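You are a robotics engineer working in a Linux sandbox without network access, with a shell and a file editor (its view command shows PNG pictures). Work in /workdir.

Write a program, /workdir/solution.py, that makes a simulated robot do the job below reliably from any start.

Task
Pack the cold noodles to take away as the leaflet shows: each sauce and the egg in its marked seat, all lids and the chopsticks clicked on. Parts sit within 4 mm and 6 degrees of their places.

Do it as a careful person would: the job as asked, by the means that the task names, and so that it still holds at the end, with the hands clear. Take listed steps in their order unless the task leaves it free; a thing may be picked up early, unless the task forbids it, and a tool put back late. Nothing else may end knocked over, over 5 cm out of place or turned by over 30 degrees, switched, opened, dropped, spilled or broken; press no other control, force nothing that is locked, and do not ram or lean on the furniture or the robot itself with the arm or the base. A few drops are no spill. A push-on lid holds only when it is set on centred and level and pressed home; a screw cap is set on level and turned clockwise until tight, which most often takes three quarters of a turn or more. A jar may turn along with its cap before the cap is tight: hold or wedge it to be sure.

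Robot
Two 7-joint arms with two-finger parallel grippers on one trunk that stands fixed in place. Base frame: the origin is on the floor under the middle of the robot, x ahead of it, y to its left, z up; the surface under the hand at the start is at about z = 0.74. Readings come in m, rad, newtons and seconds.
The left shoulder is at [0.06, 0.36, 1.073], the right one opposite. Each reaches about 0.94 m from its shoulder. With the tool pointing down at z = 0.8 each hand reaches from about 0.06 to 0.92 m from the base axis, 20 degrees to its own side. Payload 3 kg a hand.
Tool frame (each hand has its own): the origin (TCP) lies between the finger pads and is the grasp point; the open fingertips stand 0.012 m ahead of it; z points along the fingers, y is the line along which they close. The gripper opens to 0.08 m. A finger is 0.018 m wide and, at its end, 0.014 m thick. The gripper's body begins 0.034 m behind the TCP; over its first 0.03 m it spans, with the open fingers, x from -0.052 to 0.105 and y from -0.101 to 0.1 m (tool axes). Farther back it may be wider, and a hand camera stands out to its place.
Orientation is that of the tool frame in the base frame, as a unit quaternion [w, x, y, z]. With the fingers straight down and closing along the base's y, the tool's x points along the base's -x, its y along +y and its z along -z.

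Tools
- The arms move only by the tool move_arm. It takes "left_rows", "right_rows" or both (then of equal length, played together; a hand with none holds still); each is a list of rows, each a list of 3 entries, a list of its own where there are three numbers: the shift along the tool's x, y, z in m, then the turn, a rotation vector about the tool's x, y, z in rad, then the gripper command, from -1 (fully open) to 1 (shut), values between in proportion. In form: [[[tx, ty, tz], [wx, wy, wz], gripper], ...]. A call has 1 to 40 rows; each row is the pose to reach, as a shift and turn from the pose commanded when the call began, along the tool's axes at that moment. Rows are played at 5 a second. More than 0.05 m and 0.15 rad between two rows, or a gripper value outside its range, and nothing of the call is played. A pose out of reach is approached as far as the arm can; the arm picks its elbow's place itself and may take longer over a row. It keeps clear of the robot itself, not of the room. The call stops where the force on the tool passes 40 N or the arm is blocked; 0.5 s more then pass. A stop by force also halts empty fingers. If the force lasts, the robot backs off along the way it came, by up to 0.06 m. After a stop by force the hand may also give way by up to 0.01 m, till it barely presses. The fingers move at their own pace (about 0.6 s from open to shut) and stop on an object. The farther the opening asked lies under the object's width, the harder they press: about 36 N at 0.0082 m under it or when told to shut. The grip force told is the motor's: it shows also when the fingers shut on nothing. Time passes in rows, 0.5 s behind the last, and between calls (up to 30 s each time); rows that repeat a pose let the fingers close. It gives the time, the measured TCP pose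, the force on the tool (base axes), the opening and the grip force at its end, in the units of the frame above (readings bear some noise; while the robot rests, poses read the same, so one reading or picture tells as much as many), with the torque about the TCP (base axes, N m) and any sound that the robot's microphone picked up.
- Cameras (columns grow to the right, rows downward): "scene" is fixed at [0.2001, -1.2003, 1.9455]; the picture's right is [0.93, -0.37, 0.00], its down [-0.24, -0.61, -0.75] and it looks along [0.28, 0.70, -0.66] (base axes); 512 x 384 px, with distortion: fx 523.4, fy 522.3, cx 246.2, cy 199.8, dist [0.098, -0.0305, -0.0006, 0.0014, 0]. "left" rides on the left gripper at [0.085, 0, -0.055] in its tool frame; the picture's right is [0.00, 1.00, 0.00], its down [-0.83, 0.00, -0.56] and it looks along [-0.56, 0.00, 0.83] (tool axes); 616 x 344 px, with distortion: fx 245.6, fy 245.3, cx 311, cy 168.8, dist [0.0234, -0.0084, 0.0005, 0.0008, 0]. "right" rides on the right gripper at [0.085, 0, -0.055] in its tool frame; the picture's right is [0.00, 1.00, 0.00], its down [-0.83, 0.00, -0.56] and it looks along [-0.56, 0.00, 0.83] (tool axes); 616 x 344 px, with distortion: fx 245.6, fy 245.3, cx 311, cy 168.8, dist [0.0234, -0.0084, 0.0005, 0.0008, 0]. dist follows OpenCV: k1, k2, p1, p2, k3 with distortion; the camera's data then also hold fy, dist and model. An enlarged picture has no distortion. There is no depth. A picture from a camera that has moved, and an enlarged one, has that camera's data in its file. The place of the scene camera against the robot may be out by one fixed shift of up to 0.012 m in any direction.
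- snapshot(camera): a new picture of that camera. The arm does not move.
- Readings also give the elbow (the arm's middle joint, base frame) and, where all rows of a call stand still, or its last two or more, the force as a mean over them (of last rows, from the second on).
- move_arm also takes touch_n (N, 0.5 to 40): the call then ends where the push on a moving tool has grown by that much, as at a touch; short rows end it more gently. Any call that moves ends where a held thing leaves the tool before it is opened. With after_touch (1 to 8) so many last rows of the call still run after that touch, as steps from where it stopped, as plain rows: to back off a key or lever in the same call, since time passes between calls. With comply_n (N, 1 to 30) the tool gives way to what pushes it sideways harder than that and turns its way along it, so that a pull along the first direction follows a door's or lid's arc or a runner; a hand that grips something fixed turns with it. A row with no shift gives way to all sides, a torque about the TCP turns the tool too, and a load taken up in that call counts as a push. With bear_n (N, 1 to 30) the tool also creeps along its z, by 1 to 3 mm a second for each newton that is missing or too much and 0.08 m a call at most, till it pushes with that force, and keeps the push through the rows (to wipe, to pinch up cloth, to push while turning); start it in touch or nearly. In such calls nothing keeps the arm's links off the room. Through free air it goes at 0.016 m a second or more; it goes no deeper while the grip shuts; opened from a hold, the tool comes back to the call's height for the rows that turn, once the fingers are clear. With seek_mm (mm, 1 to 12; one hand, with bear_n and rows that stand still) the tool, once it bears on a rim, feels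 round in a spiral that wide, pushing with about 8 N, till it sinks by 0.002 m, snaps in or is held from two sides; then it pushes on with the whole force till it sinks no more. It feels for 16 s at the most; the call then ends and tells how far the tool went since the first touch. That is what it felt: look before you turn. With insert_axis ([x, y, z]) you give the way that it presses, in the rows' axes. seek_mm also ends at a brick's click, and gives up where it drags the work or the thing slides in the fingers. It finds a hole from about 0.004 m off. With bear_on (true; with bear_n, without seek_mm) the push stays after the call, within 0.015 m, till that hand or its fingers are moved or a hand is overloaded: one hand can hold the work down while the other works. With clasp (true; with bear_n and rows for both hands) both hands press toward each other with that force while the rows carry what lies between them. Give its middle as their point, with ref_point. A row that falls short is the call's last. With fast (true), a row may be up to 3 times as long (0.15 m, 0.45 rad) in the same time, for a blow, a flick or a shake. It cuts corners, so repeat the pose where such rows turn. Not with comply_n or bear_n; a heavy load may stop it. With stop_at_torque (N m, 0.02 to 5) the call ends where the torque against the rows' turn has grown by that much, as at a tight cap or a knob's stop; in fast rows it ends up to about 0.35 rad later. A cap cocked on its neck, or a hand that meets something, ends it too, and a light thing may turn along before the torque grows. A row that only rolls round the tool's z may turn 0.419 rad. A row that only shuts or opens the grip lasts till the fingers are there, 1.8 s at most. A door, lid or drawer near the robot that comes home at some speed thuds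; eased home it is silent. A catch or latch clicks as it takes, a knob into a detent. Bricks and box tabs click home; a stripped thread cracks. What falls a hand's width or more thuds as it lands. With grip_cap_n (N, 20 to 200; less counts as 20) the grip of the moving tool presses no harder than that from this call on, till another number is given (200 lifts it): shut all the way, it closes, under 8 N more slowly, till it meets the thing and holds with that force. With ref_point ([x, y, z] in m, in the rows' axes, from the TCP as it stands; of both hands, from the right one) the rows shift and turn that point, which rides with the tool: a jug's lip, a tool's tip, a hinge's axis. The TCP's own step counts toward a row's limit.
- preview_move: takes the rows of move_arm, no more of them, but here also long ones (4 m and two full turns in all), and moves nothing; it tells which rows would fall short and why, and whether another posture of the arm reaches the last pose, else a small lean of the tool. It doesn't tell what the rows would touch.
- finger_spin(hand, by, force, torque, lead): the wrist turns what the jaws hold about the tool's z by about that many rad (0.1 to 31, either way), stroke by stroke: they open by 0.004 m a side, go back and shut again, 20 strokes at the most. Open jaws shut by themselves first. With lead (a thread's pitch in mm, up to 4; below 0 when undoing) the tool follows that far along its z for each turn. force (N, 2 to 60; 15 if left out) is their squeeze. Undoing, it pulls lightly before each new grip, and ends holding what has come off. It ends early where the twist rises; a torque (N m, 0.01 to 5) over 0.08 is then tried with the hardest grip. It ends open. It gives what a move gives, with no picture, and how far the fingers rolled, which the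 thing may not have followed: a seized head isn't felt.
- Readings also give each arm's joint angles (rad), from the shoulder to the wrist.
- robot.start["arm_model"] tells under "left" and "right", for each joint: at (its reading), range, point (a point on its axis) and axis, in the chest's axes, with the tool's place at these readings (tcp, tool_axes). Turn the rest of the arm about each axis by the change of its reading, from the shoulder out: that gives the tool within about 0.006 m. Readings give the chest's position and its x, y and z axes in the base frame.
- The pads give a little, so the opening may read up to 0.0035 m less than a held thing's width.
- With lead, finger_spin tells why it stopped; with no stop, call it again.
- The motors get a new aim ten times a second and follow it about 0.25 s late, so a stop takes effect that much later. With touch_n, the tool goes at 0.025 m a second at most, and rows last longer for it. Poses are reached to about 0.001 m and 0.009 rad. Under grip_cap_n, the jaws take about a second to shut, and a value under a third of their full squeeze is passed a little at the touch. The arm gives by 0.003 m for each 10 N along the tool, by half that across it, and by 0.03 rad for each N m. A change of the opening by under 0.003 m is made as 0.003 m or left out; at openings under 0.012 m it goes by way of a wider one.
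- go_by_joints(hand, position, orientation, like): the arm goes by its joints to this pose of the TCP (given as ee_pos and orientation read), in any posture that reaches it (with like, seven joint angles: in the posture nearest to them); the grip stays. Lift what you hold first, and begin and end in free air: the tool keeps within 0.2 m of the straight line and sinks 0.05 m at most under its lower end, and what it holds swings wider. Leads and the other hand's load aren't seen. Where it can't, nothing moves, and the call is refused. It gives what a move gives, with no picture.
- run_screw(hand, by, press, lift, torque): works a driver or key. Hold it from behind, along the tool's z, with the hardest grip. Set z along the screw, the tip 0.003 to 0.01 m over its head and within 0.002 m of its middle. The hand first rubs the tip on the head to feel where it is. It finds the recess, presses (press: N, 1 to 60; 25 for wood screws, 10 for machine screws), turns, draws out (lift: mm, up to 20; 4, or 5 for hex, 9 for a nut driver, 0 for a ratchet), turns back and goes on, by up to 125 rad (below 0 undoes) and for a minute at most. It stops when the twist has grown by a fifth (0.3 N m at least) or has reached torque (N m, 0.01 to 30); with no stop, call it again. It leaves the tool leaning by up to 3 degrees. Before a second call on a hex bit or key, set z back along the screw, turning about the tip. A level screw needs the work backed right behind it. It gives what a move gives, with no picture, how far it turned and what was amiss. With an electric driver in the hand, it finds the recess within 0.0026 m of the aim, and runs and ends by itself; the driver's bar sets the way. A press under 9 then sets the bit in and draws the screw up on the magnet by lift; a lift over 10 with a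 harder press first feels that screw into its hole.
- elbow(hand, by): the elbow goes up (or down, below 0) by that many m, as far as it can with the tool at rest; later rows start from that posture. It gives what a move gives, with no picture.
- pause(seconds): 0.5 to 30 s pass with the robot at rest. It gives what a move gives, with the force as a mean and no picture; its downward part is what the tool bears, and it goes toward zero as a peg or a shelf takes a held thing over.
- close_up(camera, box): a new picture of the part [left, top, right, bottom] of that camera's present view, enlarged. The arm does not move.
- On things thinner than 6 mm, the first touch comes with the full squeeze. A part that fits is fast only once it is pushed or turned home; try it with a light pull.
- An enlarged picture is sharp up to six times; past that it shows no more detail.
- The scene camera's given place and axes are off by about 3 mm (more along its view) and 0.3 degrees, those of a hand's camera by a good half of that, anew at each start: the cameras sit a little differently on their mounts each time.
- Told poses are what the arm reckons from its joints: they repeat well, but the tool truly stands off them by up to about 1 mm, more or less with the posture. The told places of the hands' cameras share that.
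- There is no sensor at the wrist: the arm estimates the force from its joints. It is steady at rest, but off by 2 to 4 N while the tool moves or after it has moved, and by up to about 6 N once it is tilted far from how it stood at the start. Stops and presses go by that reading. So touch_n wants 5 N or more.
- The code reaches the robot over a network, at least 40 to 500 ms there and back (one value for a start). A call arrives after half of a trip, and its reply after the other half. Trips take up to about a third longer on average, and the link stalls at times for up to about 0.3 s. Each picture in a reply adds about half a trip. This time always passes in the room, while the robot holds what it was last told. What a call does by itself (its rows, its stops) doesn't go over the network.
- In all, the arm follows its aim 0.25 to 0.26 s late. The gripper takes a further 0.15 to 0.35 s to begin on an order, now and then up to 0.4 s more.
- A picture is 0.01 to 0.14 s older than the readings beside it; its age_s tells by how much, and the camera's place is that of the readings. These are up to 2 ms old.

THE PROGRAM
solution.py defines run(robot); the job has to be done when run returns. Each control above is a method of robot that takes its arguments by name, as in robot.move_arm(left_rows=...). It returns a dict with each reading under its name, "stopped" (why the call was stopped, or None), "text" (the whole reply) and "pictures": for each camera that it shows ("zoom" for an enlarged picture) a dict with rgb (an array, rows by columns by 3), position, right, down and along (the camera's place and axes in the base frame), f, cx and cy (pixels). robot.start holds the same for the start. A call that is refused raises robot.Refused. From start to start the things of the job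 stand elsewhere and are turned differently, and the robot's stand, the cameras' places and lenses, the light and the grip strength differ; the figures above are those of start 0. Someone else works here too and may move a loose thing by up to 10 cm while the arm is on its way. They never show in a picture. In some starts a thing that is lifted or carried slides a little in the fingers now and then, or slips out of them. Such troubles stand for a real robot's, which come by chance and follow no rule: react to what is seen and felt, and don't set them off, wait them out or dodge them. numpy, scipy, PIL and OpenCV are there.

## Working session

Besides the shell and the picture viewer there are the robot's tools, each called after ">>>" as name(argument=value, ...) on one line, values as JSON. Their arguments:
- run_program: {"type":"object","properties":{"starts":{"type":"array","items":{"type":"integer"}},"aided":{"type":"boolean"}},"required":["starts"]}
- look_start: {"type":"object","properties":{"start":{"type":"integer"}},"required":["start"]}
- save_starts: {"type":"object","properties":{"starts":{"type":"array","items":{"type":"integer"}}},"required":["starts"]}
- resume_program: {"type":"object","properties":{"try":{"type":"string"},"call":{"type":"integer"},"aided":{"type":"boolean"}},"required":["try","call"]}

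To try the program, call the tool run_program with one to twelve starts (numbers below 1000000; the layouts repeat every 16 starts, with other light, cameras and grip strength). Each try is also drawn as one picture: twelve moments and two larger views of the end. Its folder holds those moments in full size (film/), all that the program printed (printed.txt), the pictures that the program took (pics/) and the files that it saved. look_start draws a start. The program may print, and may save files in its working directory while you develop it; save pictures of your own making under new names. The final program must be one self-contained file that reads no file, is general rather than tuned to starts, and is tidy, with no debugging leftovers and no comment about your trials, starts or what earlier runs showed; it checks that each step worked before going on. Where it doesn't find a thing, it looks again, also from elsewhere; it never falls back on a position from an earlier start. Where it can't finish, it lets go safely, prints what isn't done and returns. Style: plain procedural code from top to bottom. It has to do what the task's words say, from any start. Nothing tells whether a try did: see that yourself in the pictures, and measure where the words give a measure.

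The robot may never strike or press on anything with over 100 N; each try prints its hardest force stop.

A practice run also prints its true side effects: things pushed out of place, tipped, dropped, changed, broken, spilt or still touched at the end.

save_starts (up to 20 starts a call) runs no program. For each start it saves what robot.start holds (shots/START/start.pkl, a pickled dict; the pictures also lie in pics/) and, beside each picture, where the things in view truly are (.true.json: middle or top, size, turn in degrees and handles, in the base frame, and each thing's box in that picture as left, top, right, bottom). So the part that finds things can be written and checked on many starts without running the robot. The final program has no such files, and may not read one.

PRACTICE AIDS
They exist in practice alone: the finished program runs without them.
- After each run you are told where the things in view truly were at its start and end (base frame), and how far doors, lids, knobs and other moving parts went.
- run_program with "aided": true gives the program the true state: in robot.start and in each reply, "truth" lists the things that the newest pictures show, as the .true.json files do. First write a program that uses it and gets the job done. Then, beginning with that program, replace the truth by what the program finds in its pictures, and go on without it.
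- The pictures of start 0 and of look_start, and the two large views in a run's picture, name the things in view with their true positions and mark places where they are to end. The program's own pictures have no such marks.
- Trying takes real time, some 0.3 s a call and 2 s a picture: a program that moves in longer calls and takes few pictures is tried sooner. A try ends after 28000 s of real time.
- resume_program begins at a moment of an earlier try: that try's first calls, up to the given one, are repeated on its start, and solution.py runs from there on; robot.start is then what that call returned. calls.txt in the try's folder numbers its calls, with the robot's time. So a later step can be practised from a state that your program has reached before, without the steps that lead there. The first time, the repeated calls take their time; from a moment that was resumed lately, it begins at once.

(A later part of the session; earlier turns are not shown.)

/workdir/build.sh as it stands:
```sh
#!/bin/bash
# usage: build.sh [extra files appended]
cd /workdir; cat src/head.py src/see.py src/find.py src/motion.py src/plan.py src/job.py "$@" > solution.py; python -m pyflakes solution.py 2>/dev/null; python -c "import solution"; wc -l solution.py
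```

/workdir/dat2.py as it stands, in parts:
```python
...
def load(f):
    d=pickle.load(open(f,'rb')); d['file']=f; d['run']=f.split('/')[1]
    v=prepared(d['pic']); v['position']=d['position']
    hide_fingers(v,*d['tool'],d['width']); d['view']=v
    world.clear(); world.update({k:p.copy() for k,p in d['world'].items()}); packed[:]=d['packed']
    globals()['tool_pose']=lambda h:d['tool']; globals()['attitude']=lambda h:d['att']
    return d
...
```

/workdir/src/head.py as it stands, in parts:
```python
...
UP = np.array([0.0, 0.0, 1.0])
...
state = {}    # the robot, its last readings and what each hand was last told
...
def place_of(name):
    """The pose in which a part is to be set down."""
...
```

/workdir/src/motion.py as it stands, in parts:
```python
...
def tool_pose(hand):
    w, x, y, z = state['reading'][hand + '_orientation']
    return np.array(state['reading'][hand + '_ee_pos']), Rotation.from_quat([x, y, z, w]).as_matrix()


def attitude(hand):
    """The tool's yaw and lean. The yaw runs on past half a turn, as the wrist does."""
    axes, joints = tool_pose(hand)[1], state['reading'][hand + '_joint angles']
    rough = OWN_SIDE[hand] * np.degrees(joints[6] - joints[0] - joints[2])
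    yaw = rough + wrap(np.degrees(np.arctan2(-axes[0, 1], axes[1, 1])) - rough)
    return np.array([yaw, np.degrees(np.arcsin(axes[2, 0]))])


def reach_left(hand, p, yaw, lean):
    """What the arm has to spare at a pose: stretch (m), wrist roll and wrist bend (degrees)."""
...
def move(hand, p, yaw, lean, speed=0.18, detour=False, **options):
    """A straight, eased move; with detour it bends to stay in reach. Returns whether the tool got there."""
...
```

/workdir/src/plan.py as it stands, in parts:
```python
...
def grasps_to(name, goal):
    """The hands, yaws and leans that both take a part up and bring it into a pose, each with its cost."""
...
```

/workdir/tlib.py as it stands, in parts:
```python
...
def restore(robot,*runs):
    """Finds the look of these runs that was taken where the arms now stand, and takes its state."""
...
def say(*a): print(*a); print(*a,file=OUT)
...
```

>>> run_program(starts=[140,141,142,143,144,145,146,147,148,149,150,151], aided=true)

```text
start 140: the program ran to its end; ended at 416 s after 236 calls; force stops 0; side effects: none; picture: runs/042_start140/film.png
truly, at the start (base frame, m): takeaway bowl middle [0.778, 0.085, 0.771], turned -91.0 degrees; sauce insert middle [0.661, 0.269, 0.748], turned -79.0 degrees; chilli oil cup middle [0.792, -0.055, 0.755], turned -61.0 degrees; vinegar cup middle [0.689, -0.222, 0.755], turned -72.0 degrees; sesame paste cup middle [0.713, -0.122, 0.755], turned -91.0 degrees; tea egg middle [0.804, -0.168, 0.771], turned -57.0 degrees; cup lid middle [0.644, -0.09, 0.744], turned -82.0 degrees; cup lid middle [0.597, -0.168, 0.744], turned -83.0 degrees; cup lid middle [0.674, -0.316, 0.744], turned -61.0 degrees; dome lid middle [0.847, 0.282, 0.775], turned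 -93.0 degrees; chopstick pack middle [0.65, 0.052, 0.757], turned -90.0 degrees; chopstick rest middle [0.65, 0.047, 0.746], turned -90.0 degrees
truly, at the end (base frame, m): takeaway bowl middle [0.779, 0.086, 0.771], turned -91.0 degrees; sauce insert middle [0.78, 0.086, 0.8], turned -90.0 degrees; chilli oil cup middle [0.81, 0.117, 0.811], turned -93.0 degrees; vinegar cup middle [0.809, 0.056, 0.811], turned 15.0 degrees; sesame paste cup middle [0.752, 0.116, 0.811], turned -43.0 degrees; tea egg middle [0.75, 0.056, 0.823], turned 27.0 degrees; cup lid middle [0.81, 0.117, 0.824], turned -98.0 degrees; cup lid middle [0.809, 0.056, 0.824], turned 153.0 degrees; cup lid middle [0.752, 0.116, 0.826], turned -2.0 degrees; dome lid middle [0.779, 0.086, 0.831], turned -90.0 degrees; chopstick pack middle [0.779, 0.086, 0.859], turned -89.0 degrees
packed 10 t=415 cpu=18 | ins1.0 chi1.3 vin0.8 ses1.7 lid0.0 lid0.0 lid0.0 egg0.4 dom0.0 cho0.0 |

start 141: the program ran to its end; ended at 399 s after 232 calls; force stops 0; side effects: none; picture: runs/042_start141/film.png
truly, at the start (base frame, m): takeaway bowl middle [0.787, 0.034, 0.771], turned -89.0 degrees; sauce insert middle [0.639, 0.255, 0.748], turned -99.0 degrees; chilli oil cup middle [0.725, -0.177, 0.755], turned -98.0 degrees; vinegar cup middle [0.706, -0.269, 0.755], turned -72.0 degrees; sesame paste cup middle [0.717, -0.104, 0.755], turned -80.0 degrees; tea egg middle [0.811, -0.109, 0.771], turned -124.0 degrees; cup lid middle [0.617, -0.097, 0.744], turned -88.0 degrees; cup lid middle [0.623, -0.183, 0.744], turned -96.0 degrees; cup lid middle [0.621, -0.285, 0.744], turned -68.0 degrees; dome lid middle [0.827, 0.229, 0.775], turned -88.0 degrees; chopstick pack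 middle [0.617, 0.046, 0.757], turned -121.0 degrees; chopstick rest middle [0.614, 0.041, 0.746], turned -121.0 degrees
truly, at the end (base frame, m): takeaway bowl middle [0.787, 0.033, 0.771], turned -89.0 degrees; sauce insert middle [0.787, 0.033, 0.8], turned -90.0 degrees; chilli oil cup middle [0.817, 0.063, 0.811], turned -30.0 degrees; vinegar cup middle [0.817, 0.003, 0.811], turned 51.0 degrees; sesame paste cup middle [0.758, 0.061, 0.811], turned -101.0 degrees; tea egg middle [0.757, 0.002, 0.823], turned -27.0 degrees; cup lid middle [0.817, 0.063, 0.824], turned -113.0 degrees; cup lid middle [0.817, 0.003, 0.826], turned 31.0 degrees; cup lid middle [0.758, 0.061, 0.826], turned -12.0 degrees; dome lid middle [0.787, 0.033, 0.832], turned -90.0 degrees; chopstick pack middle [0.787, 0.034, 0.86], turned -89.0 degrees
packed 10 t=399 cpu=18 | ins0.0 chi0.4 vin0.4 ses1.8 lid0.0 lid0.0 lid0.0 egg1.3 dom0.0 cho1.0 |

start 142: the program ran to its end; ended at 384 s after 231 calls; force stops 0; side effects: none; picture: runs/042_start142/film.png
truly, at the start (base frame, m): takeaway bowl middle [0.742, 0.052, 0.771], turned -76.0 degrees; sauce insert middle [0.659, 0.252, 0.748], turned -94.0 degrees; chilli oil cup middle [0.7, -0.179, 0.755], turned -90.0 degrees; vinegar cup middle [0.846, -0.251, 0.755], turned -99.0 degrees; sesame paste cup middle [0.688, -0.103, 0.755], turned -81.0 degrees; tea egg middle [0.804, -0.098, 0.771], turned -62.0 degrees; cup lid middle [0.603, -0.094, 0.744], turned -91.0 degrees; cup lid middle [0.623, -0.181, 0.744], turned -83.0 degrees; cup lid middle [0.637, -0.275, 0.744], turned -106.0 degrees; dome lid middle [0.839, 0.275, 0.775], turned -84.0 degrees; chopstick pack middle [0.596, 0.052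, 0.757], turned -85.0 degrees; chopstick rest middle [0.596, 0.047, 0.746], turned -85.0 degrees; egg stand middle [0.804, -0.098, 0.747], turned -62.0 degrees
truly, at the end (base frame, m): takeaway bowl middle [0.743, 0.052, 0.771], turned -76.0 degrees; sauce insert middle [0.743, 0.051, 0.8], turned -90.0 degrees; chilli oil cup middle [0.772, 0.081, 0.811], turned -50.0 degrees; vinegar cup middle [0.772, 0.022, 0.811], turned 38.0 degrees; sesame paste cup middle [0.714, 0.081, 0.811], turned -117.0 degrees; tea egg middle [0.713, 0.022, 0.823], turned 14.0 degrees; cup lid middle [0.772, 0.081, 0.824], turned -107.0 degrees; cup lid middle [0.772, 0.022, 0.826], turned -60.0 degrees; cup lid middle [0.714, 0.081, 0.824], turned -55.0 degrees; dome lid middle [0.743, 0.052, 0.832], turned -90.0 degrees; chopstick pack middle [0.743, 0.05, 0.86], turned -90.0 degrees
packed 10 t=384 cpu=20 | ins1.0 chi0.8 vin1.0 ses0.8 lid0.0 lid0.0 lid0.0 egg0.8 dom0.0 cho2.0 |

start 143: the program ran to its end; ended at 287 s after 120 calls; force stops 0; side effects: none; picture: runs/042_start143/film.png
truly, at the start (base frame, m): takeaway bowl middle [0.774, 0.056, 0.771], turned -93.0 degrees; sauce insert middle [0.626, 0.255, 0.748], turned -95.0 degrees; chilli oil cup middle [0.709, -0.19, 0.755], turned -81.0 degrees; vinegar cup middle [0.799, -0.257, 0.755], turned -83.0 degrees; sesame paste cup middle [0.733, -0.089, 0.755], turned -108.0 degrees; tea egg middle [0.819, -0.147, 0.771], turned -56.0 degrees; cup lid middle [0.641, -0.086, 0.744], turned -88.0 degrees; cup lid middle [0.624, -0.166, 0.744], turned -96.0 degrees; cup lid middle [0.701, -0.269, 0.744], turned -88.0 degrees; dome lid middle [0.827, 0.279, 0.775], turned -89.0 degrees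; chopstick pack middle [0.636, 0.055, 0.757], turned -100.0 degrees; chopstick rest middle [0.635, 0.05, 0.746], turned -100.0 degrees; egg stand middle [0.819, -0.147, 0.747], turned -56.0 degrees
truly, at the end (base frame, m): takeaway bowl middle [0.774, 0.056, 0.771], turned -93.0 degrees; sauce insert middle [0.774, 0.055, 0.8], turned -90.0 degrees; chilli oil cup middle [0.804, 0.084, 0.811], turned -6.0 degrees; vinegar cup middle [0.857, -0.235, 0.755], turned -78.0 degrees; sesame paste cup middle [0.733, -0.089, 0.755], turned -108.0 degrees; tea egg middle [0.819, -0.147, 0.771], turned -56.0 degrees; cup lid middle [0.641, -0.086, 0.744], turned -88.0 degrees; cup lid middle [0.624, -0.166, 0.744], turned -96.0 degrees; cup lid middle [0.701, -0.269, 0.744], turned -88.0 degrees; dome lid middle [0.827, 0.279, 0.775], turned -89.0 degrees; chopstick pack middle [0.636, 0.055, 0.757], turned -100.0 degrees
packed 2 t=287 cpu=72 | ins1.0 chi0.8 !!vin265.7 dz-56 t180 !!ses174.1 dz-56 !!lid235.5 dz-81 !!lid159.7 dz-81 !!lid92.0 dz-81 !!egg187.8 dz-52 !!dom229.2 dz-57 !!cho294.4 dz-102 y-11 | slip@53; set_down(vinegar)@53; survey(vinegar)@59; go_over(vinegar)@65; survey(vinegar)@65; go_over(vinegar)@71; survey(vinegar)@71; go_over(vinegar)@77; survey(vinegar)@77; go_over(vinegar)@83; survey(vinegar)@83; go_over(vinegar)@89; survey(vinegar)@89; go_over(vinegar)@95; survey(vinegar)@95; go_over(vinegar)@101; survey(vinegar)@101; go_over(vinegar)@107; survey(vinegar)@107; go_over(vinegar)@113; survey(vinegar)@113

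start 144: the program ran to its end; ended at 432 s after 236 calls; force stops 0; side effects: none; picture: runs/042_start144/film.png
truly, at the start (base frame, m): takeaway bowl middle [0.752, 0.051, 0.771], turned -103.0 degrees; sauce insert middle [0.695, 0.259, 0.748], turned -88.0 degrees; chilli oil cup middle [0.787, -0.208, 0.755], turned -102.0 degrees; vinegar cup middle [0.694, -0.293, 0.755], turned -62.0 degrees; sesame paste cup middle [0.729, -0.102, 0.755], turned -100.0 degrees; tea egg middle [0.804, -0.086, 0.771], turned -90.0 degrees; cup lid middle [0.595, -0.081, 0.744], turned -89.0 degrees; cup lid middle [0.59, -0.163, 0.744], turned -81.0 degrees; cup lid middle [0.611, -0.277, 0.744], turned -118.0 degrees; dome lid middle [0.872, 0.302, 0.775], turned -85.0 degrees; chopstick pack middle [0.593, 0.057, 0.757], turned -105.0 degrees; chopstick rest middle [0.592, 0.052, 0.746], turned -105.0 degrees; egg stand middle [0.804, -0.086, 0.747], turned -90.0 degrees
truly, at the end (base frame, m): takeaway bowl middle [0.753, 0.051, 0.771], turned -103.0 degrees; sauce insert middle [0.754, 0.051, 0.8], turned -89.0 degrees; chilli oil cup middle [0.783, 0.081, 0.811], turned -18.0 degrees; vinegar cup middle [0.783, 0.02, 0.811], turned 74.0 degrees; sesame paste cup middle [0.723, 0.08, 0.811], turned -107.0 degrees; tea egg middle [0.724, 0.02, 0.823], turned -98.0 degrees; cup lid middle [0.783, 0.02, 0.824], turned 87.0 degrees; cup lid middle [0.783, 0.081, 0.824], turned -89.0 degrees; cup lid middle [0.723, 0.08, 0.824], turned -62.0 degrees; dome lid middle [0.753, 0.051, 0.831], turned -90.0 degrees; chopstick pack middle [0.753, 0.052, 0.859], turned -89.0 degrees
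packed 10 t=432 cpu=18 | ins1.0 chi0.3 vin2.2 ses0.8 lid0.0 lid0.0 lid0.0 egg1.1 dom0.0 cho1.0 |

start 145: the program ran to its end; ended at 437 s after 232 calls; force stops 0; side effects: none; picture: runs/042_start145/film.png
truly, at the start (base frame, m): takeaway bowl middle [0.76, 0.061, 0.771], turned -107.0 degrees; sauce insert middle [0.643, 0.253, 0.748], turned -93.0 degrees; chilli oil cup middle [0.774, -0.184, 0.755], turned -73.0 degrees; vinegar cup middle [0.769, -0.27, 0.755], turned -105.0 degrees; sesame paste cup middle [0.727, -0.083, 0.755], turned -84.0 degrees; tea egg middle [0.813, -0.099, 0.771], turned -75.0 degrees; cup lid middle [0.58, -0.092, 0.744], turned -100.0 degrees; cup lid middle [0.604, -0.172, 0.744], turned -88.0 degrees; cup lid middle [0.688, -0.263, 0.744], turned -66.0 degrees; dome lid middle [0.835, 0.276, 0.775], turned -79.0 degrees; chopstick pack middle [0.585, 0.065, 0.757], turned -81.0 degrees; chopstick rest middle [0.585, 0.06, 0.746], turned -81.0 degrees
truly, at the end (base frame, m): takeaway bowl middle [0.763, 0.061, 0.771], turned -107.0 degrees; sauce insert middle [0.764, 0.061, 0.8], turned -90.0 degrees; chilli oil cup middle [0.794, 0.092, 0.811], turned 39.0 degrees; vinegar cup middle [0.794, 0.032, 0.811], turned 14.0 degrees; sesame paste cup middle [0.735, 0.09, 0.811], turned -104.0 degrees; tea egg middle [0.735, 0.032, 0.823], turned 1.0 degrees; cup lid middle [0.794, 0.032, 0.824], turned 128.0 degrees; cup lid middle [0.794, 0.092, 0.826], turned -93.0 degrees; cup lid middle [0.735, 0.09, 0.826], turned -25.0 degrees; dome lid middle [0.762, 0.062, 0.832], turned -90.0 degrees; chopstick pack middle [0.762, 0.061, 0.86], turned -90.0 degrees
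packed 10 t=436 cpu=23 | ins1.0 chi1.3 vin0.8 ses1.0 lid0.0 lid0.0 lid0.0 egg1.0 dom1.4 cho1.0 |

start 146: the program ran to its end; ended at 483 s after 255 calls; force stops 0; side effects: none; picture: runs/042_start146/film.png
truly, at the start (base frame, m): takeaway bowl middle [0.789, 0.053, 0.771], turned -101.0 degrees; sauce insert middle [0.636, 0.282, 0.748], turned -100.0 degrees; chilli oil cup middle [0.691, -0.18, 0.755], turned -66.0 degrees; vinegar cup middle [0.714, -0.281, 0.755], turned -103.0 degrees; sesame paste cup middle [0.745, -0.089, 0.755], turned -82.0 degrees; tea egg middle [0.813, -0.168, 0.771], turned -75.0 degrees; cup lid middle [0.63, -0.098, 0.744], turned -83.0 degrees; cup lid middle [0.577, -0.174, 0.744], turned -80.0 degrees; cup lid middle [0.633, -0.307, 0.744], turned -129.0 degrees; dome lid middle [0.834, 0.289, 0.775], turned -97.0 degrees; chopstick pack middle [0.571, 0.063, 0.757], turned -92.0 degrees; chopstick rest middle [0.571, 0.058, 0.746], turned -92.0 degrees; egg stand middle [0.813, -0.168, 0.747], turned -75.0 degrees
truly, at the end (base frame, m): takeaway bowl middle [0.791, 0.053, 0.771], turned -101.0 degrees; sauce insert middle [0.792, 0.054, 0.8], turned -91.0 degrees; chilli oil cup middle [0.823, 0.084, 0.811], turned -10.0 degrees; vinegar cup middle [0.821, 0.025, 0.811], turned 13.0 degrees; sesame paste cup middle [0.764, 0.084, 0.811], turned -177.0 degrees; tea egg middle [0.763, 0.024, 0.823], turned 3.0 degrees; cup lid middle [0.823, 0.084, 0.824], turned -88.0 degrees; cup lid middle [0.821, 0.025, 0.824], turned 163.0 degrees; cup lid middle [0.764, 0.084, 0.824], turned -73.0 degrees; dome lid middle [0.791, 0.053, 0.832], turned -90.0 degrees; chopstick pack middle [0.791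, 0.052, 0.86], turned -91.0 degrees
packed 10 t=482 cpu=26 | ins1.4 chi1.1 vin1.2 ses1.2 lid0.0 lid0.0 lid0.0 egg1.5 dom0.0 cho1.0 | go_over(sesame)@67; survey(sesame)@67; slip@176; set_down(egg)@176; survey(egg)@176

start 147: the program ran to its end; ended at 656 s after 290 calls; force stops 0; side effects: none; picture: runs/042_start147/film.png
truly, at the start (base frame, m): takeaway bowl middle [0.793, 0.04, 0.771], turned -92.0 degrees; sauce insert middle [0.64, 0.279, 0.748], turned -98.0 degrees; chilli oil cup middle [0.827, -0.165, 0.755], turned -112.0 degrees; vinegar cup middle [0.702, -0.254, 0.755], turned -129.0 degrees; sesame paste cup middle [0.753, -0.135, 0.755], turned -82.0 degrees; tea egg middle [0.909, -0.097, 0.771], turned -91.0 degrees; cup lid middle [0.606, -0.084, 0.744], turned -96.0 degrees; cup lid middle [0.635, -0.175, 0.744], turned -80.0 degrees; cup lid middle [0.591, -0.286, 0.744], turned -75.0 degrees; dome lid middle [0.868, 0.246, 0.775], turned -120.0 degrees; chopstick pack middle [0.624, 0.056, 0.757], turned -84.0 degrees; chopstick rest middle [0.625, 0.051, 0.746], turned -84.0 degrees
truly, at the end (base frame, m): takeaway bowl middle [0.793, 0.04, 0.771], turned -92.0 degrees; sauce insert middle [0.795, 0.041, 0.8], turned -90.0 degrees; chilli oil cup middle [0.824, 0.071, 0.811], turned -174.0 degrees; vinegar cup middle [0.824, 0.011, 0.811], turned 30.0 degrees; sesame paste cup middle [0.765, 0.071, 0.811], turned -16.0 degrees; tea egg middle [0.764, 0.012, 0.823], turned -95.0 degrees; cup lid middle [0.824, 0.071, 0.826], turned -116.0 degrees; cup lid middle [0.824, 0.011, 0.826], turned 176.0 degrees; cup lid middle [0.765, 0.071, 0.824], turned -21.0 degrees; dome lid middle [0.868, 0.246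, 0.775], turned -120.0 degrees; chopstick pack middle [0.624, 0.056, 0.757], turned -84.0 degrees
packed 8 t=656 cpu=47 | ins2.2 chi0.8 vin0.8 ses0.4 lid0.0 lid0.0 lid0.0 egg1.5 !!dom219.2 dz-57 y-30 !!cho309.3 dz-102 y36 | go_over(insert)@12; survey(insert)@12; slip@150; set_down(sesame lid)@150; survey(sesame lid)@150; reach@203; go_over(dome)@203; survey(dome)@203; reach@212; pick_up(dome)@212; survey(dome)@212; reach@221; pick_up(dome)@221; survey(dome)@221; reach@228; go_over(dome)@228; survey(dome)@228; reach@237; pick_up(dome)@237; survey(dome)@237; reach@246; pick_up(dome)@246; survey(dome)@246; reach@255; pick_up(dome)@255; survey(dome)@255; reach@264; pick_up(dome)@264; survey(dome)@264; reach@273; pick_up(dome)@273; survey(dome)@273; reach@280; reach@282; pick_up(dome)@282; survey(dome)@282

start 148: the program ran to its end; ended at 504 s after 308 calls; force stops 0; side effects: none; picture: runs/042_start148/film.png
truly, at the start (base frame, m): takeaway bowl middle [0.79, 0.034, 0.771], turned -87.0 degrees; sauce insert middle [0.64, 0.261, 0.748], turned -97.0 degrees; chilli oil cup middle [0.686, -0.165, 0.755], turned -103.0 degrees; vinegar cup middle [0.789, -0.262, 0.755], turned -68.0 degrees; sesame paste cup middle [0.731, -0.092, 0.755], turned -81.0 degrees; tea egg middle [0.806, -0.167, 0.771], turned -93.0 degrees; cup lid middle [0.597, -0.082, 0.744], turned -89.0 degrees; cup lid middle [0.606, -0.185, 0.744], turned -86.0 degrees; cup lid middle [0.689, -0.292, 0.744], turned -109.0 degrees; dome lid middle [0.831, 0.317, 0.775], turned -95.0 degrees; chopstick pack middle [0.607, 0.056, 0.757], turned -86.0 degrees; chopstick rest middle [0.608, 0.051, 0.746], turned -86.0 degrees; egg stand middle [0.806, -0.167, 0.747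], turned -93.0 degrees
truly, at the end (base frame, m): takeaway bowl middle [0.793, 0.033, 0.771], turned -87.0 degrees; sauce insert middle [0.795, 0.033, 0.8], turned -90.0 degrees; chilli oil cup middle [0.824, 0.064, 0.811], turned -75.0 degrees; vinegar cup middle [0.823, 0.003, 0.811], turned 79.0 degrees; sesame paste cup middle [0.766, 0.063, 0.811], turned -93.0 degrees; tea egg middle [0.763, 0.004, 0.823], turned -97.0 degrees; cup lid middle [0.824, 0.064, 0.824], turned -101.0 degrees; cup lid middle [0.823, 0.003, 0.824], turned 41.0 degrees; cup lid middle [0.766, 0.063, 0.824], turned -62.0 degrees; dome lid middle [0.793, 0.033, 0.832], turned -90.0 degrees; chopstick pack middle [0.793, 0.032, 0.86], turned -90.0 degrees
packed 10 t=503 cpu=19 | ins2.0 chi1.5 vin1.7 ses0.8 lid0.0 lid0.0 lid0.0 egg2.4 dom0.0 cho1.0 | press_home(chopsticks)@244; press_home(chopsticks)@279

start 149: the program ran to its end; ended at 451 s after 246 calls; force stops 0; side effects: none; picture: runs/042_start149/film.png
truly, at the start (base frame, m): takeaway bowl middle [0.742, 0.063, 0.771], turned -112.0 degrees; sauce insert middle [0.644, 0.274, 0.748], turned -93.0 degrees; chilli oil cup middle [0.69, -0.185, 0.755], turned -88.0 degrees; vinegar cup middle [0.738, -0.295, 0.755], turned -102.0 degrees; sesame paste cup middle [0.712, -0.099, 0.755], turned -94.0 degrees; tea egg middle [0.794, -0.091, 0.771], turned -74.0 degrees; cup lid middle [0.575, -0.09, 0.744], turned -94.0 degrees; cup lid middle [0.598, -0.183, 0.744], turned -97.0 degrees; cup lid middle [0.611, -0.272, 0.744], turned -58.0 degrees; dome lid middle [0.831, 0.269, 0.775], turned -91.0 degrees; chopstick pack middle [0.601, 0.055, 0.757], turned -90.0 degrees; chopstick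 rest middle [0.601, 0.05, 0.746], turned -90.0 degrees
truly, at the end (base frame, m): takeaway bowl middle [0.742, 0.064, 0.771], turned -112.0 degrees
packed 10 t=450 cpu=24 | ins1.4 chi0.3 vin0.3 ses1.2 lid0.0 lid0.0 lid0.0 egg1.1 dom1.0 cho1.0 | slip@115; set_down(vinegar lid)@115; survey(vinegar lid)@115

start 150: the program ran to its end; ended at 498 s after 264 calls; force stops 0; side effects: none; picture: runs/042_start150/film.png
truly, at the start (base frame, m): takeaway bowl middle [0.732, 0.04, 0.771], turned -91.0 degrees; sauce insert middle [0.644, 0.275, 0.748], turned -81.0 degrees; chilli oil cup middle [0.719, -0.167, 0.755], turned -114.0 degrees; vinegar cup middle [0.816, -0.282, 0.755], turned -80.0 degrees; sesame paste cup middle [0.73, -0.084, 0.755], turned -100.0 degrees; tea egg middle [0.863, -0.125, 0.771], turned -86.0 degrees; cup lid middle [0.578, -0.083, 0.744], turned -100.0 degrees; cup lid middle [0.587, -0.177, 0.744], turned -78.0 degrees; cup lid middle [0.647, -0.307, 0.744], turned -83.0 degrees; dome lid middle [0.829, 0.271, 0.775], turned -85.0 degrees; chopstick pack middle [0.603, 0.065, 0.757], turned -90.0 degrees; chopstick rest middle [0.603, 0.06, 0.746], turned -90.0 degrees; egg stand middle [0.863, -0.125, 0.747], turned -86.0 degrees
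truly, at the end (base frame, m): takeaway bowl middle [0.735, 0.039, 0.771], turned -92.0 degrees; sauce insert middle [0.736, 0.039, 0.8], turned -91.0 degrees; chilli oil cup middle [0.767, 0.069, 0.811], turned -75.0 degrees; vinegar cup middle [0.766, 0.01, 0.811], turned -89.0 degrees; sesame paste cup middle [0.707, 0.069, 0.811], turned 139.0 degrees; tea egg middle [0.707, 0.009, 0.823], turned -58.0 degrees; cup lid middle [0.767, 0.069, 0.824], turned -111.0 degrees; cup lid middle [0.766, 0.01, 0.824], turned -61.0 degrees; cup lid middle [0.707, 0.069, 0.824], turned -31.0 degrees; dome lid middle [0.735, 0.039, 0.831], turned -91.0 degrees; chopstick pack middle [0.735, 0.04, 0.859], turned -91.0 degrees
packed 10 t=497 cpu=19 | ins1.0 chi1.1 vin1.5 ses0.3 lid0.0 lid0.0 lid0.0 egg1.5 dom0.0 cho1.0 | press_home(chopsticks)@235

start 151: the program ran to its end; ended at 484 s after 235 calls; force stops 0; side effects: none; picture: runs/042_start151/film.png
truly, at the start (base frame, m): takeaway bowl middle [0.786, 0.043, 0.771], turned -90.0 degrees; sauce insert middle [0.637, 0.284, 0.748], turned -93.0 degrees; chilli oil cup middle [0.774, -0.163, 0.755], turned -59.0 degrees; vinegar cup middle [0.819, -0.299, 0.755], turned -60.0 degrees; sesame paste cup middle [0.719, -0.086, 0.755], turned -95.0 degrees; tea egg middle [0.863, -0.132, 0.771], turned -70.0 degrees; cup lid middle [0.584, -0.088, 0.744], turned -86.0 degrees; cup lid middle [0.575, -0.17, 0.744], turned -93.0 degrees; cup lid middle [0.683, -0.251, 0.744], turned -76.0 degrees; dome lid middle [0.826, 0.248, 0.775], turned -93.0 degrees; chopstick pack middle [0.597, 0.056, 0.757], turned -81.0 degrees; chopstick rest middle [0.598, 0.051, 0.746], turned -81.0 degrees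; egg stand middle [0.863, -0.132, 0.747], turned -70.0 degrees
truly, at the end (base frame, m): takeaway bowl middle [0.788, 0.043, 0.771], turned -89.0 degrees; sauce insert middle [0.79, 0.043, 0.8], turned -90.0 degrees; chilli oil cup middle [0.82, 0.073, 0.811], turned -8.0 degrees; vinegar cup middle [0.819, 0.014, 0.811], turned 55.0 degrees; sesame paste cup middle [0.759, 0.073, 0.811], turned -127.0 degrees; tea egg middle [0.759, 0.013, 0.823], turned -132.0 degrees; cup lid middle [0.82, 0.073, 0.824], turned -82.0 degrees; cup lid middle [0.819, 0.014, 0.824], turned 151.0 degrees; cup lid middle [0.759, 0.073, 0.824], turned -40.0 degrees; dome lid middle [0.788, 0.043, 0.832], turned -90.0 degrees; chopstick pack middle [0.788, 0.042, 0.86], turned -90.0 degrees
packed 10 t=481 cpu=17 | ins2.0 chi0.4 vin1.0 ses1.3 lid0.0 lid0.0 lid0.0 egg1.3 dom0.0 cho1.0 |
```

```bash
cd /workdir; ls runs/042_start147 | head -20; sed -n '/=== PACK dome/,$p' runs/042_start147/log.txt | cut -c1-260 | head -60
```

```text
001_survey.pk
002_go_over.pk
003_survey.pk
004_go_over.pk
005_pick_up.pk
006_set_down.pk
007_sits_in_place.pk
008_go_over.pk
009_pick_up.pk
010_set_down.pk
011_sits_in_place.pk
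012_go_over.pk
013_pick_up.pk
014_set_down.pk
015_sits_in_place.pk
016_go_over.pk
017_pick_up.pk
018_set_down.pk
019_sits_in_place.pk
020_go_over.pk
=== PACK dome call 197
 grasp dome {'cost': 1.33, 'hand': 'left', 'wide': 0.05, 'offset': 0.02, 'goal': [0.79, 0.04, 0.8, 0.0, 0.0, 89.89], 'take': [-209.79, 10.0], 'put': [-180.11, 10.0]}
   >> call 203 411.1 left hand out of reach, approached as far as the arm can: row 2 (row 2: joint 1, 3, 7 at its end (1 is at the shoulder); short by 0.01 m and 0.017 rad)
NOTE reach@203
   move False call 203 off [ 0.6 -2.2 53.9] [ 2.  -0.3] F [0.3, -0.4, -0.1]
  go_over dome False call 203
NOTE go_over(dome)@203
NOTE survey(dome)@203
 look 37 survey left call 207 t 421.8
  survey bowl [0.794 0.041 0.74  0.    0.    0.   ] err [0.8 1.5 0. ] dyaw 0.0 tilt 0/0
  survey dome [ 0.866  0.245  0.74   0.     0.    60.032] err [-1.7 -1.1  0. ] dyaw 0.0 tilt 0/0
  survey chopsticks [ 0.624  0.055  0.751  0.     0.    96.039] err [ 0.5 -0.8 -0.7] dyaw 0.0 tilt 0/0
 grasp dome {'cost': 1.33, 'hand': 'left', 'wide': 0.05, 'offset': 0.02, 'goal': [0.79, 0.04, 0.8, 0.0, 0.0, 89.89], 'take': [-209.97, 5.0], 'put': [-180.11, 5.0]}
 look 38 go_over left call 211 t 434.6
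  locate dome [ 0.8687  0.2459  0.74    0.      0.     59.3406] err [ 0.7 -0.1  0. ] dyaw -0.7 tilt 0/0
  go_over dome True call 211
   >> call 212 435.9 left hand out of reach, approached as far as the arm can: row 2 (row 2: joint 1, 3, 7 at its end (1 is at the shoulder); short by 0.009 m and 0.035 rad)
NOTE reach@212
   move False call 212 off [-1.7 -3.4 10.8] [ 1.3 -0.2] F [0.2, -1.1, 1.0]
  pick_up dome False call 212
NOTE pick_up(dome)@212
NOTE survey(dome)@212
 look 39 survey left call 216 t 446.5
  survey bowl [0.794 0.041 0.74  0.    0.    0.   ] err [0.8 1.5 0. ] dyaw 0.0 tilt 0/0
  survey dome [ 0.866  0.244  0.74   0.     0.    60.055] err [-1.6 -1.6  0. ] dyaw 0.1 tilt 0/0
  survey chopsticks [ 0.624  0.055  0.752  0.     0.    96.012] err [ 0.1 -1.5 -0.3] dyaw 0.0 tilt 0/0
 grasp dome {'cost': 1.33, 'hand': 'left', 'wide': 0.05, 'offset': 0.02, 'goal': [0.79, 0.04, 0.8, 0.0, 0.0, 89.89], 'take': [-209.95, 5.0], 'put': [-180.11, 5.0]}
 look 40 go_over left call 220 t 459.4
  locate dome [ 0.8687  0.2465  0.74    0.      0.     59.8111] err [0.7 0.5 0. ] dyaw -0.2 tilt 0/0
  go_over dome True call 220
   >> call 221 460.7 left hand out of reach, approached as far as the arm can: row 2 (row 2: joint 1, 3, 7 at its end (1 is at the shoulder); short by 0.009 m and 0.017 rad)
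NOTE reach@221
   move False call 221 off [-0.7 -2.9 10.7] [ 0.7 -0. ] F [-0.4, -0.3, -0.1]
  pick_up dome False call 221
NOTE pick_up(dome)@221
NOTE survey(dome)@221
 look 41 survey left call 225 t 471.8
  survey bowl [0.794 0.041 0.74  0.    0.    0.   ] err [0.8 1.5 0. ] dyaw 0.0 tilt 0/0
  survey dome [ 0.867  0.245  0.74   0.     0.    60.361] err [-1.1 -1.1  0. ] dyaw 0.4 tilt 0/0
  survey chopsticks [ 0.625  0.055  0.751  0.     0.    96.075] err [ 1.  -0.8 -0.8] dyaw 0.1 tilt 0/0
 grasp dome {'cost': 1.32, 'hand': 'left', 'wide': 0.05, 'offset': 0.02, 'goal': [0.79, 0.04, 0.8, 0.0, 0.0, 89.89], 'take': [-209.64, 10.0], 'put': [-180.11, 10.0]}
   >> call 228 484.4 left hand out of reach, approached as far as the arm can: row 2 (row 2: joint 1, 3, 7 at its end (1 is at the shoulder); short by 0.01 m and 0.017 rad)
NOTE reach@228
   move False call 228 off [-0.2 -2.6 53.9] [ 1.7 -0.7] F [-0.1, 0.2, 1.3]
  go_over dome False call 228
NOTE go_over(dome)@228
NOTE survey(dome)@228
 look 42 survey left call 232 t 495.1
  survey bowl [0.794 0.041 0.74  0.    0.    0.   ] err [0.8 1.5 0. ] dyaw 0.0 tilt 0/0
  survey dome [ 0.867  0.245  0.74   0.     0.    59.595] err [-1.5 -1.   0. ] dyaw -0.4 tilt 0/0
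  survey chopsticks [ 0.624  0.055  0.752  0.     0.    95.959] err [ 0.2 -1.1 -0.3] dyaw -0.0 tilt 0/0
 grasp dome {'cost': 1.36, 'hand': 'left', 'wide': 0.05, 'offset': 0.02, 'goal': [0.79, 0.04, 0.8, 0.0, 0.0, 89.89], 'take': [-210.41, 5.0], 'put': [-180.11, 5.0]}
 look 43 go_over left call 236 t 508.7
  locate dome [ 0.8686  0.2464  0.74    0.      0.     59.7475] err [0.6 0.4 0. ] dyaw -0.3 tilt 0/0
  go_over dome True call 236
   >> call 237 510.1 left hand out of reach, approached as far as the arm can: row 2 (row 2: joint 1, 3, 7 at its end (1 is at the shoulder); short by 0.008 m and 0.017 rad)
NOTE reach@237
   move False call 237 off [-0.8 -2.9 11.2] [ 0.6 -0.2] F [-0.7, 0.1, 0.5]
  pick_up dome False call 237
NOTE pick_up(dome)@237
```

```bash
cd /workdir; sed -n '/=== PACK vinegar/,$p' runs/042_start143/log.txt | cut -c1-260 | head -50
```

```text
=== PACK vinegar call 42
 grasp vinegar {'cost': 0.62, 'hand': 'right', 'wide': 0.06, 'offset': 0, 'goal': [0.8, 0.03, 0.8, 0.0, 0.0, 0.0], 'take': [114, 35], 'put': [-102, 35]}
 look 10 go_over right call 47 t 81.2
  locate vinegar [ 0.7987 -0.2581  0.74    0.      0.      0.    ] err [-0.3 -1.1  0. ] dyaw 0.0 tilt 0/0
  go_over vinegar True call 47
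   move True call 48 off [-0.7 -0.2 -0.7] [-0.2 -0.2] F [-0.1, 0.0, 1.9]
 look 11 pick_up right call 49 t 82.7
  locate vinegar [ 0.7986 -0.2584  0.74    0.      0.      0.    ] err [-0.4 -1.4  0. ] dyaw 0.0 tilt 0/0
   move True call 50 off [1.  0.5 0.9] [ 0.3 -0.3] F [-0.1, 1.9, 1.7]
   fingers 0.0400 0.044 30.2
  pick_up vinegar True call 51
   >> call 53 91.5 stopped in row 10 (right hand): the held thing left the tool; the commanded pose is now the measured one
NOTE slip@53
   move False call 53 off [ -40.4 -184.8   -1.3] [166.2   0.1] F [0.9, -0.7, -0.1]
  set_down vinegar False call 53
NOTE set_down(vinegar)@53
   move True call 57 off [ 0.2 -0.1  0.4] [ 0.2 -0.1] F [-0.1, 0.9, 1.5]
   fingers 0.0520 0.0518 0.0
NOTE survey(vinegar)@59
 look 12 survey right call 62 t 109.4
  survey bowl [0.772 0.056 0.74  0.    0.    0.   ] err [-1.7 -0.4  0. ] dyaw 0.0 tilt 0/0
  survey dome [ 0.823  0.278  0.74   0.     0.    90.89 ] err [-4.2 -1.5  0. ] dyaw -0.1 tilt 0/0
  survey chopsticks [ 0.635  0.055  0.751  0.     0.    80.337] err [-1.5  0.4 -0.8] dyaw 0.3 tilt 0/0
  survey egg [ 0.817 -0.148  0.744  0.     0.     0.   ] err [-1.7 -0.8 -0. ] dyaw 0.0 tilt 0/0
  survey vinegar [ 0.841 -0.226  0.74   0.     0.     0.   ] err [-16.3   9.5   0. ] dyaw 0.0 tilt 0/180
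  survey sesame [ 0.731 -0.089  0.74   0.     0.     0.   ] err [-2.1  0.5  0. ] dyaw 0.0 tilt 0/0
  survey chilli lid [ 0.639 -0.086  0.74   0.     0.     0.   ] err [-1.6  0.   0.5] dyaw 0.0 tilt 0/0
  survey vinegar lid [ 0.623 -0.166  0.74   0.     0.     0.   ] err [-1.  -0.4  0.5] dyaw 0.0 tilt 0/0
  survey sesame lid [ 0.699 -0.269  0.74   0.     0.     0.   ] err [-1.6  0.2  0.5] dyaw 0.0 tilt 0/0
 grasp vinegar {'cost': 0.66, 'hand': 'right', 'wide': 0.06, 'offset': 0, 'goal': [0.8, 0.03, 0.8, 0.0, 0.0, 0.0], 'take': [-98, 30], 'put': [-102, 30]}
 look 13 go_over right call 65 t 120.5
  locate vinegar None [([0.857, -0.235, 0.755], 180)]
  go_over vinegar False call 65
NOTE go_over(vinegar)@65
NOTE survey(vinegar)@65
 look 14 survey right call 68 t 127.7
  survey bowl [0.772 0.056 0.74  0.    0.    0.   ] err [-1.7 -0.4  0. ] dyaw 0.0 tilt 0/0
  survey dome [ 0.822  0.277  0.74   0.     0.    90.772] err [-4.8 -2.   0. ] dyaw -0.2 tilt 0/0
  survey chopsticks [ 0.634  0.055  0.751  0.     0.    80.32 ] err [-1.9  0.1 -0.7] dyaw 0.3 tilt 0/0
  survey egg [ 0.818 -0.149  0.744  0.     0.     0.   ] err [-1.3 -1.6  0.1] dyaw 0.0 tilt 0/0
  survey vinegar [ 0.84  -0.225  0.74   0.     0.     0.   ] err [-17.    9.6   0. ] dyaw 0.0 tilt 0/180
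  survey sesame [ 0.731 -0.089  0.74   0.     0.     0.   ] err [-2.5  0.1  0. ] dyaw 0.0 tilt 0/0
  survey chilli lid [ 0.623 -0.167  0.74   0.     0.     0.   ] err [-1.4 -0.8  0.5] dyaw 0.0 tilt 0/0
  survey vinegar lid [ 0.639 -0.086  0.74   0.     0.     0.   ] err [-2.  -0.2  0.5] dyaw 0.0 tilt 0/0
  survey sesame lid [ 0.699 -0.269  0.74   0.     0.     0.   ] err [-2.1 -0.1  0.5] dyaw 0.0 tilt 0/0
 grasp vinegar {'cost': 0.66, 'hand': 'right', 'wide': 0.06, 'offset': 0, 'goal': [0.8, 0.03, 0.8, 0.0, 0.0, 0.0], 'take': [-98, 30], 'put': [-102, 30]}
 look 15 go_over right call 71 t 139.5
  locate vinegar None [([0.857, -0.235, 0.755], 180)]
  go_over vinegar False call 71
NOTE go_over(vinegar)@71
```

```bash
cd /workdir; cat tlib.py | head -60; cat t_plan.py | head -40; python - <<'E'
import pickle
s=pickle.load(open('shots/0/start.pkl','rb')) if __import__('os').path.exists('shots/0/start.pkl') else None
import numpy as np
for j in s['arm_model']['left']['joints'] if 'joints' in s['arm_model']['left'] else [s['arm_model']['left']]: print(j)
E
sed -n 200,214p runs/042_start147/calls.txt | cut -c1-200
```

```text
import glob
def restore(robot,*runs):
    """Finds the look of these runs that was taken where the arms now stand, and takes its state."""
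    best=None
    for run in runs:
        for f in sorted(glob.glob('/workdir/runs/%s/0*.pk'%run)+glob.glob('/workdir/runs/%s/1*.pk'%run)):
            d=pickle.load(open(f,'rb')); e=np.linalg.norm(d['tool'][0]-robot.start[d['hand']+'_ee_pos'])
            if best is None or e<best[0]-1e-5: best=e,f,d,run
    e,f,d,run=best; say('restored',f,round(e,4))
    s=pickle.load(open(sorted(glob.glob('/workdir/runs/%s/state_*.pk'%run))[0],'rb'))
    world.clear(); world.update(d['world']); packed[:]=d['packed']; state.update(s['state'])
    state.update(robot=robot,reading=robot.start,held=d['held'],hand=d['hand']); D['name']=d['name']
    for h in SHOULDER: state['opening'][h]=robot.start[h+'_grip_width']
    if d['held']: state['opening'][d['hand']]=OPENINGS[kind_of(d['held'])][1]; state['taken at']=None
    return d['hand']
def tru(robot,*names,cam=None):
    T=robot.snapshot(camera=cam or state['hand'])['truth']
    return ' '.join('%s %s y%.0f t%d'%(NAMES[t['name']][:3],t['centre'],t['yaw'],t['tilt']) for t in T if NAMES.get(t['name']) in names)
def say(*a): print(*a); print(*a,file=OUT)
OUT=sys.stdout
import json,pickle,time
exec(open('src/head.py').read()+open('src/motion.py').read()+open('src/plan.py').read())
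for a in [('right',[0.787,-0.2077,0.8117],200,20,0.347,-3.072),('right',[0.5895,-0.1636,0.7957],180,20,0.066,-1.929),('right',[0.7877, 0.0732, 0.8405],212,20,.723,-2.962),('left',[0.6949,0.259,0.7999],-133,15,.517,-1.634),('left',[0.7688, 0.1226, 0.8909],77,15,1.073,1.347),('left',[0.8577, 0.3009, 0.8134],-175,15,.656,-2.787)]:
    print(np.round(reach_left(a[0],np.array(a[1]),a[2],a[3]),3),'true',np.round([min(np.degrees(a[5]+3.648),np.degrees(2.077-a[5])),np.degrees(a[4])],1))
def layout(s):
    T={}
    for c in ['scene','left','right']:
        for t in json.load(open(f'shots/{s}/pics/000_{c}.true.json'))['things']: T[(t['name'],tuple(t['centre']))]=t
    W={};n=0
    for t in T.values():
        k={'takeaway bowl':'bowl','sauce insert':'insert','chilli oil cup':'chilli','vinegar cup':'vinegar','sesame paste cup':'sesame','tea egg':'egg','dome lid':'dome','chopstick pack':'pack','cup lid':'lid'}.get(t['name'])
        if k=='lid': k+=str(n); n+=1
        if k: W[k]=(at_height(t['centre'],t['foot_top_z'][0]),t['yaw'])
    return W
SZ={'bowl':(.076,.062),'insert':(.072,.016),'chi':(.0235,.03),'vin':(.0235,.03),'ses':(.0235,.03),'lid':(.0262,.009),'egg':(.021,.054),'dome':(.078,.07)}
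def obst(W,skip):
    o=[]
    for k,(p,y) in W.items():
        if k in skip: continue
        if k=='pack': o+=[(*(p+t*heading(y))[:2],.012,p[2]+.01) for t in np.linspace(-.085,.085,9)]
        else:
            r,h=SZ.get(k) or SZ[k[:3]]; o.append((p[0],p[1],r,p[2]+h))
    return np.array(o)
def plan(W,k,goal,tips,op,rel,skip=()):
    res=[]
    for h in ('right','left'):
        for lean in (5,10,15,20,25,30,35,40,45):
            up=(tips+tip_drop(lean))*UP
            b=best_yaw(h,goal+up,np.arange(-180,180,3),lean,hand_points(rel),obst(W,[k,*skip]))
            if b[1] is None: continue
            a=best_yaw(h,W[k][0]+up,np.arange(-180,180,10),lean,hand_points(op),obst(W,[k]))
            if a[1] is None: continue
            res.append((round(a[0]+b[0]+((lean-20)/40)**2,2),h[0],lean,int(a[1]),int(b[1])))
    return min(res) if res else None
if __name__=='__main__':
  for s in range(16):
    W=layout(s); b,y=W['bowl']; W['insert']=(b+0.052*UP,y); out=[]
    seat={k:b+0.056*UP+0.042*heading(y+a) for k,a in dict(vinegar=45,chilli=135,sesame=225,egg=315).items()}
    for k in ('chilli','vinegar','sesame'):
        out.append(plan(W,k,seat[k],0.018,0.062,0.051)); W[k]=(seat[k],0)
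{'at': [0.17157, 0.1384, 0.09268, 2.09195, -0.01588, 0.91176, 0.27314], 'range': [[-2.86234, 2.86234], [-1.72788, 1.72788], [-2.86234, 2.86234], [0.10472, 3.03687], [-2.86234, 2.86234], [-0.57596, 3.12414], [-3.64774, 2.07694]], 'point': [[0.06, 0.36, 0.0], [0.06, 0.36, 0.0], [0.103, 0.3526, 0.313], [0.1818, 0.3311, 0.3016], [0.5232, 0.2369, 0.1318], [0.5232, 0.2369, 0.1318], [0.6079, 0.2131, 0.0248]], 'axis': [[0.0, 0.0, -1.0], [0.1708, 0.9853, 0.0], [-0.1359, 0.0236, -0.9904], [0.2603, 0.9655, -0.0128], [-0.7613, 0.2133, 0.6123], [0.2697, 0.9629, -0.0002], [0.0, 0.0002, 1.0]], 'slides': [False, False, False, False, False, False, False], 'tcp': [0.6079, 0.2131, -0.0752], 'tool_axes': [[-1.0, -0.0001, 0.0], [-0.0001, 1.0, -0.0002], [0.0, -0.0002, -1.0]]}
200 401.9 s move_arm
201 407.6 s move_arm
202 409.9 s move_arm
203 411.1 s move_arm
204 412.7 s move_arm
205 418.3 s move_arm
206 421.8 s move_arm
207 421.9 s snapshot
208 429.5 s move_arm
209 433.0 s move_arm
210 434.6 s move_arm
211 434.7 s snapshot
212 435.9 s move_arm
213 437.4 s move_arm
214 443.0 s move_arm
```

View /workdir/runs/042_start143/film.png

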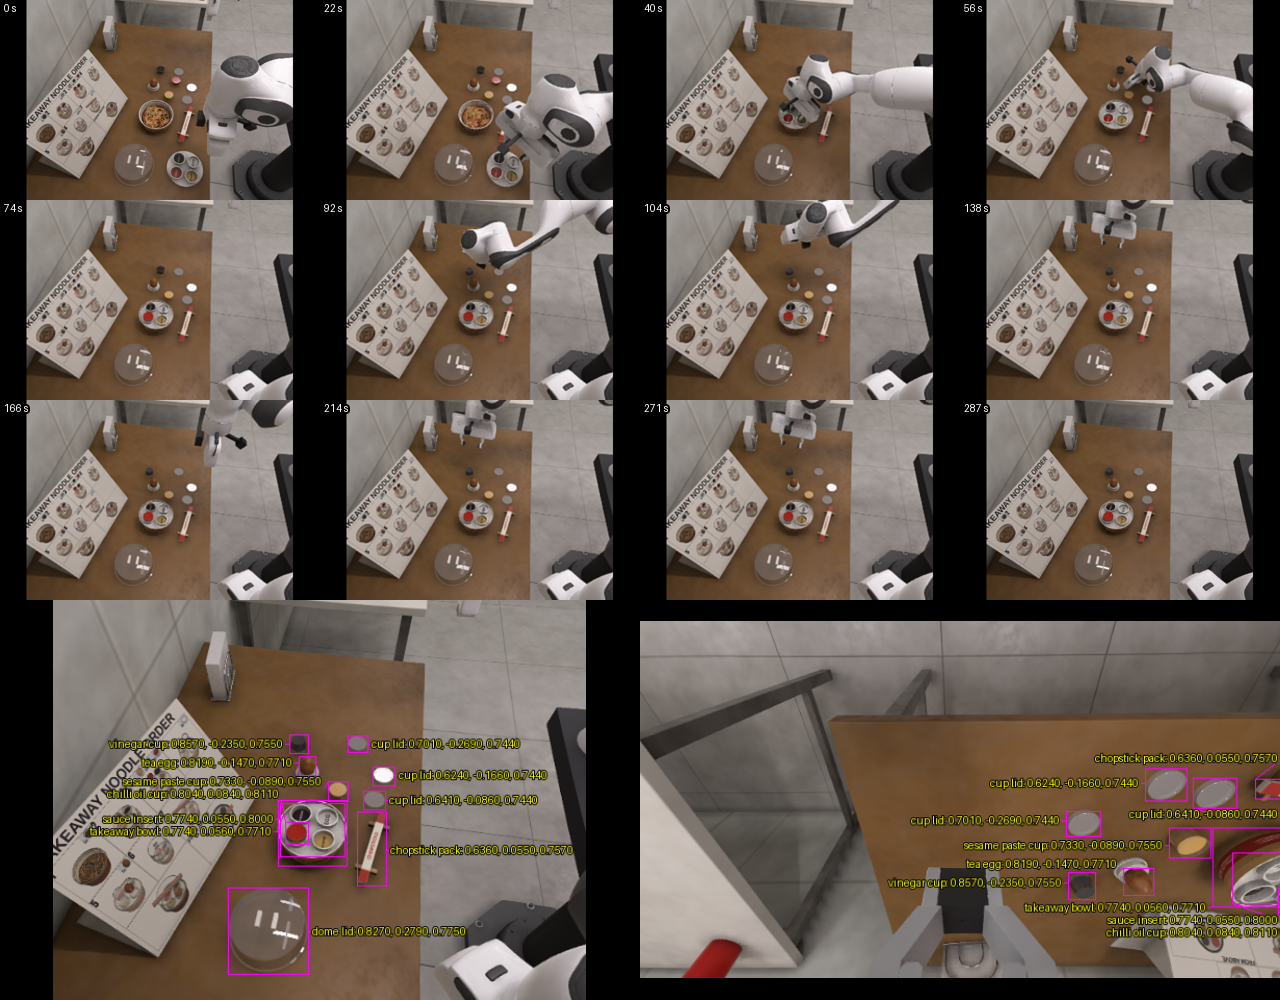

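```bash
cd /workdir; cat > tq.py <<'E'

exec(open('/workdir/tlib.py').read())
def _test(robot):
    hand=restore(robot,'042_start147')
    J=lambda:np.round(state['reading']['left_joint angles'],3)
    p,ax=tool_pose(hand); say(p,attitude(hand),J(),np.round(reach_left(hand,p,*attitude(hand)),3))
    for g in sorted(grasps_to('dome',place_of('dome')),key=lambda g:g['cost'])[:12]: say(g['hand'],round(g['cost'],2),np.round(g['take']),np.round(g['put']))
    for yaw,lean,dz in ((-200,5,0),(-200,5,-.03),(-205,5,-.03),(-210,5,-.03),(-200,15,-.03),(-205,15,-.03),(-210,15,-.03),(-210,25,-.03),(-210,0,-.03),(-190,0,0),(-30,5,0),(-30,5,-.03),(-30,20,-.03)):
        r=move(hand,p+dz*UP,yaw,lean)
        say(yaw,lean,dz,r,attitude(hand).round(1),((tool_pose(hand)[0]-p-dz*UP)*1000).round(1),J(),np.round(reach_left(hand,p+dz*UP,yaw,lean),3),[l[:150] for l in state['reading']['text'].split('\n') if 'reach' in l])
E
./build.sh dev.py tq.py
```

```text
1164 solution.py
```

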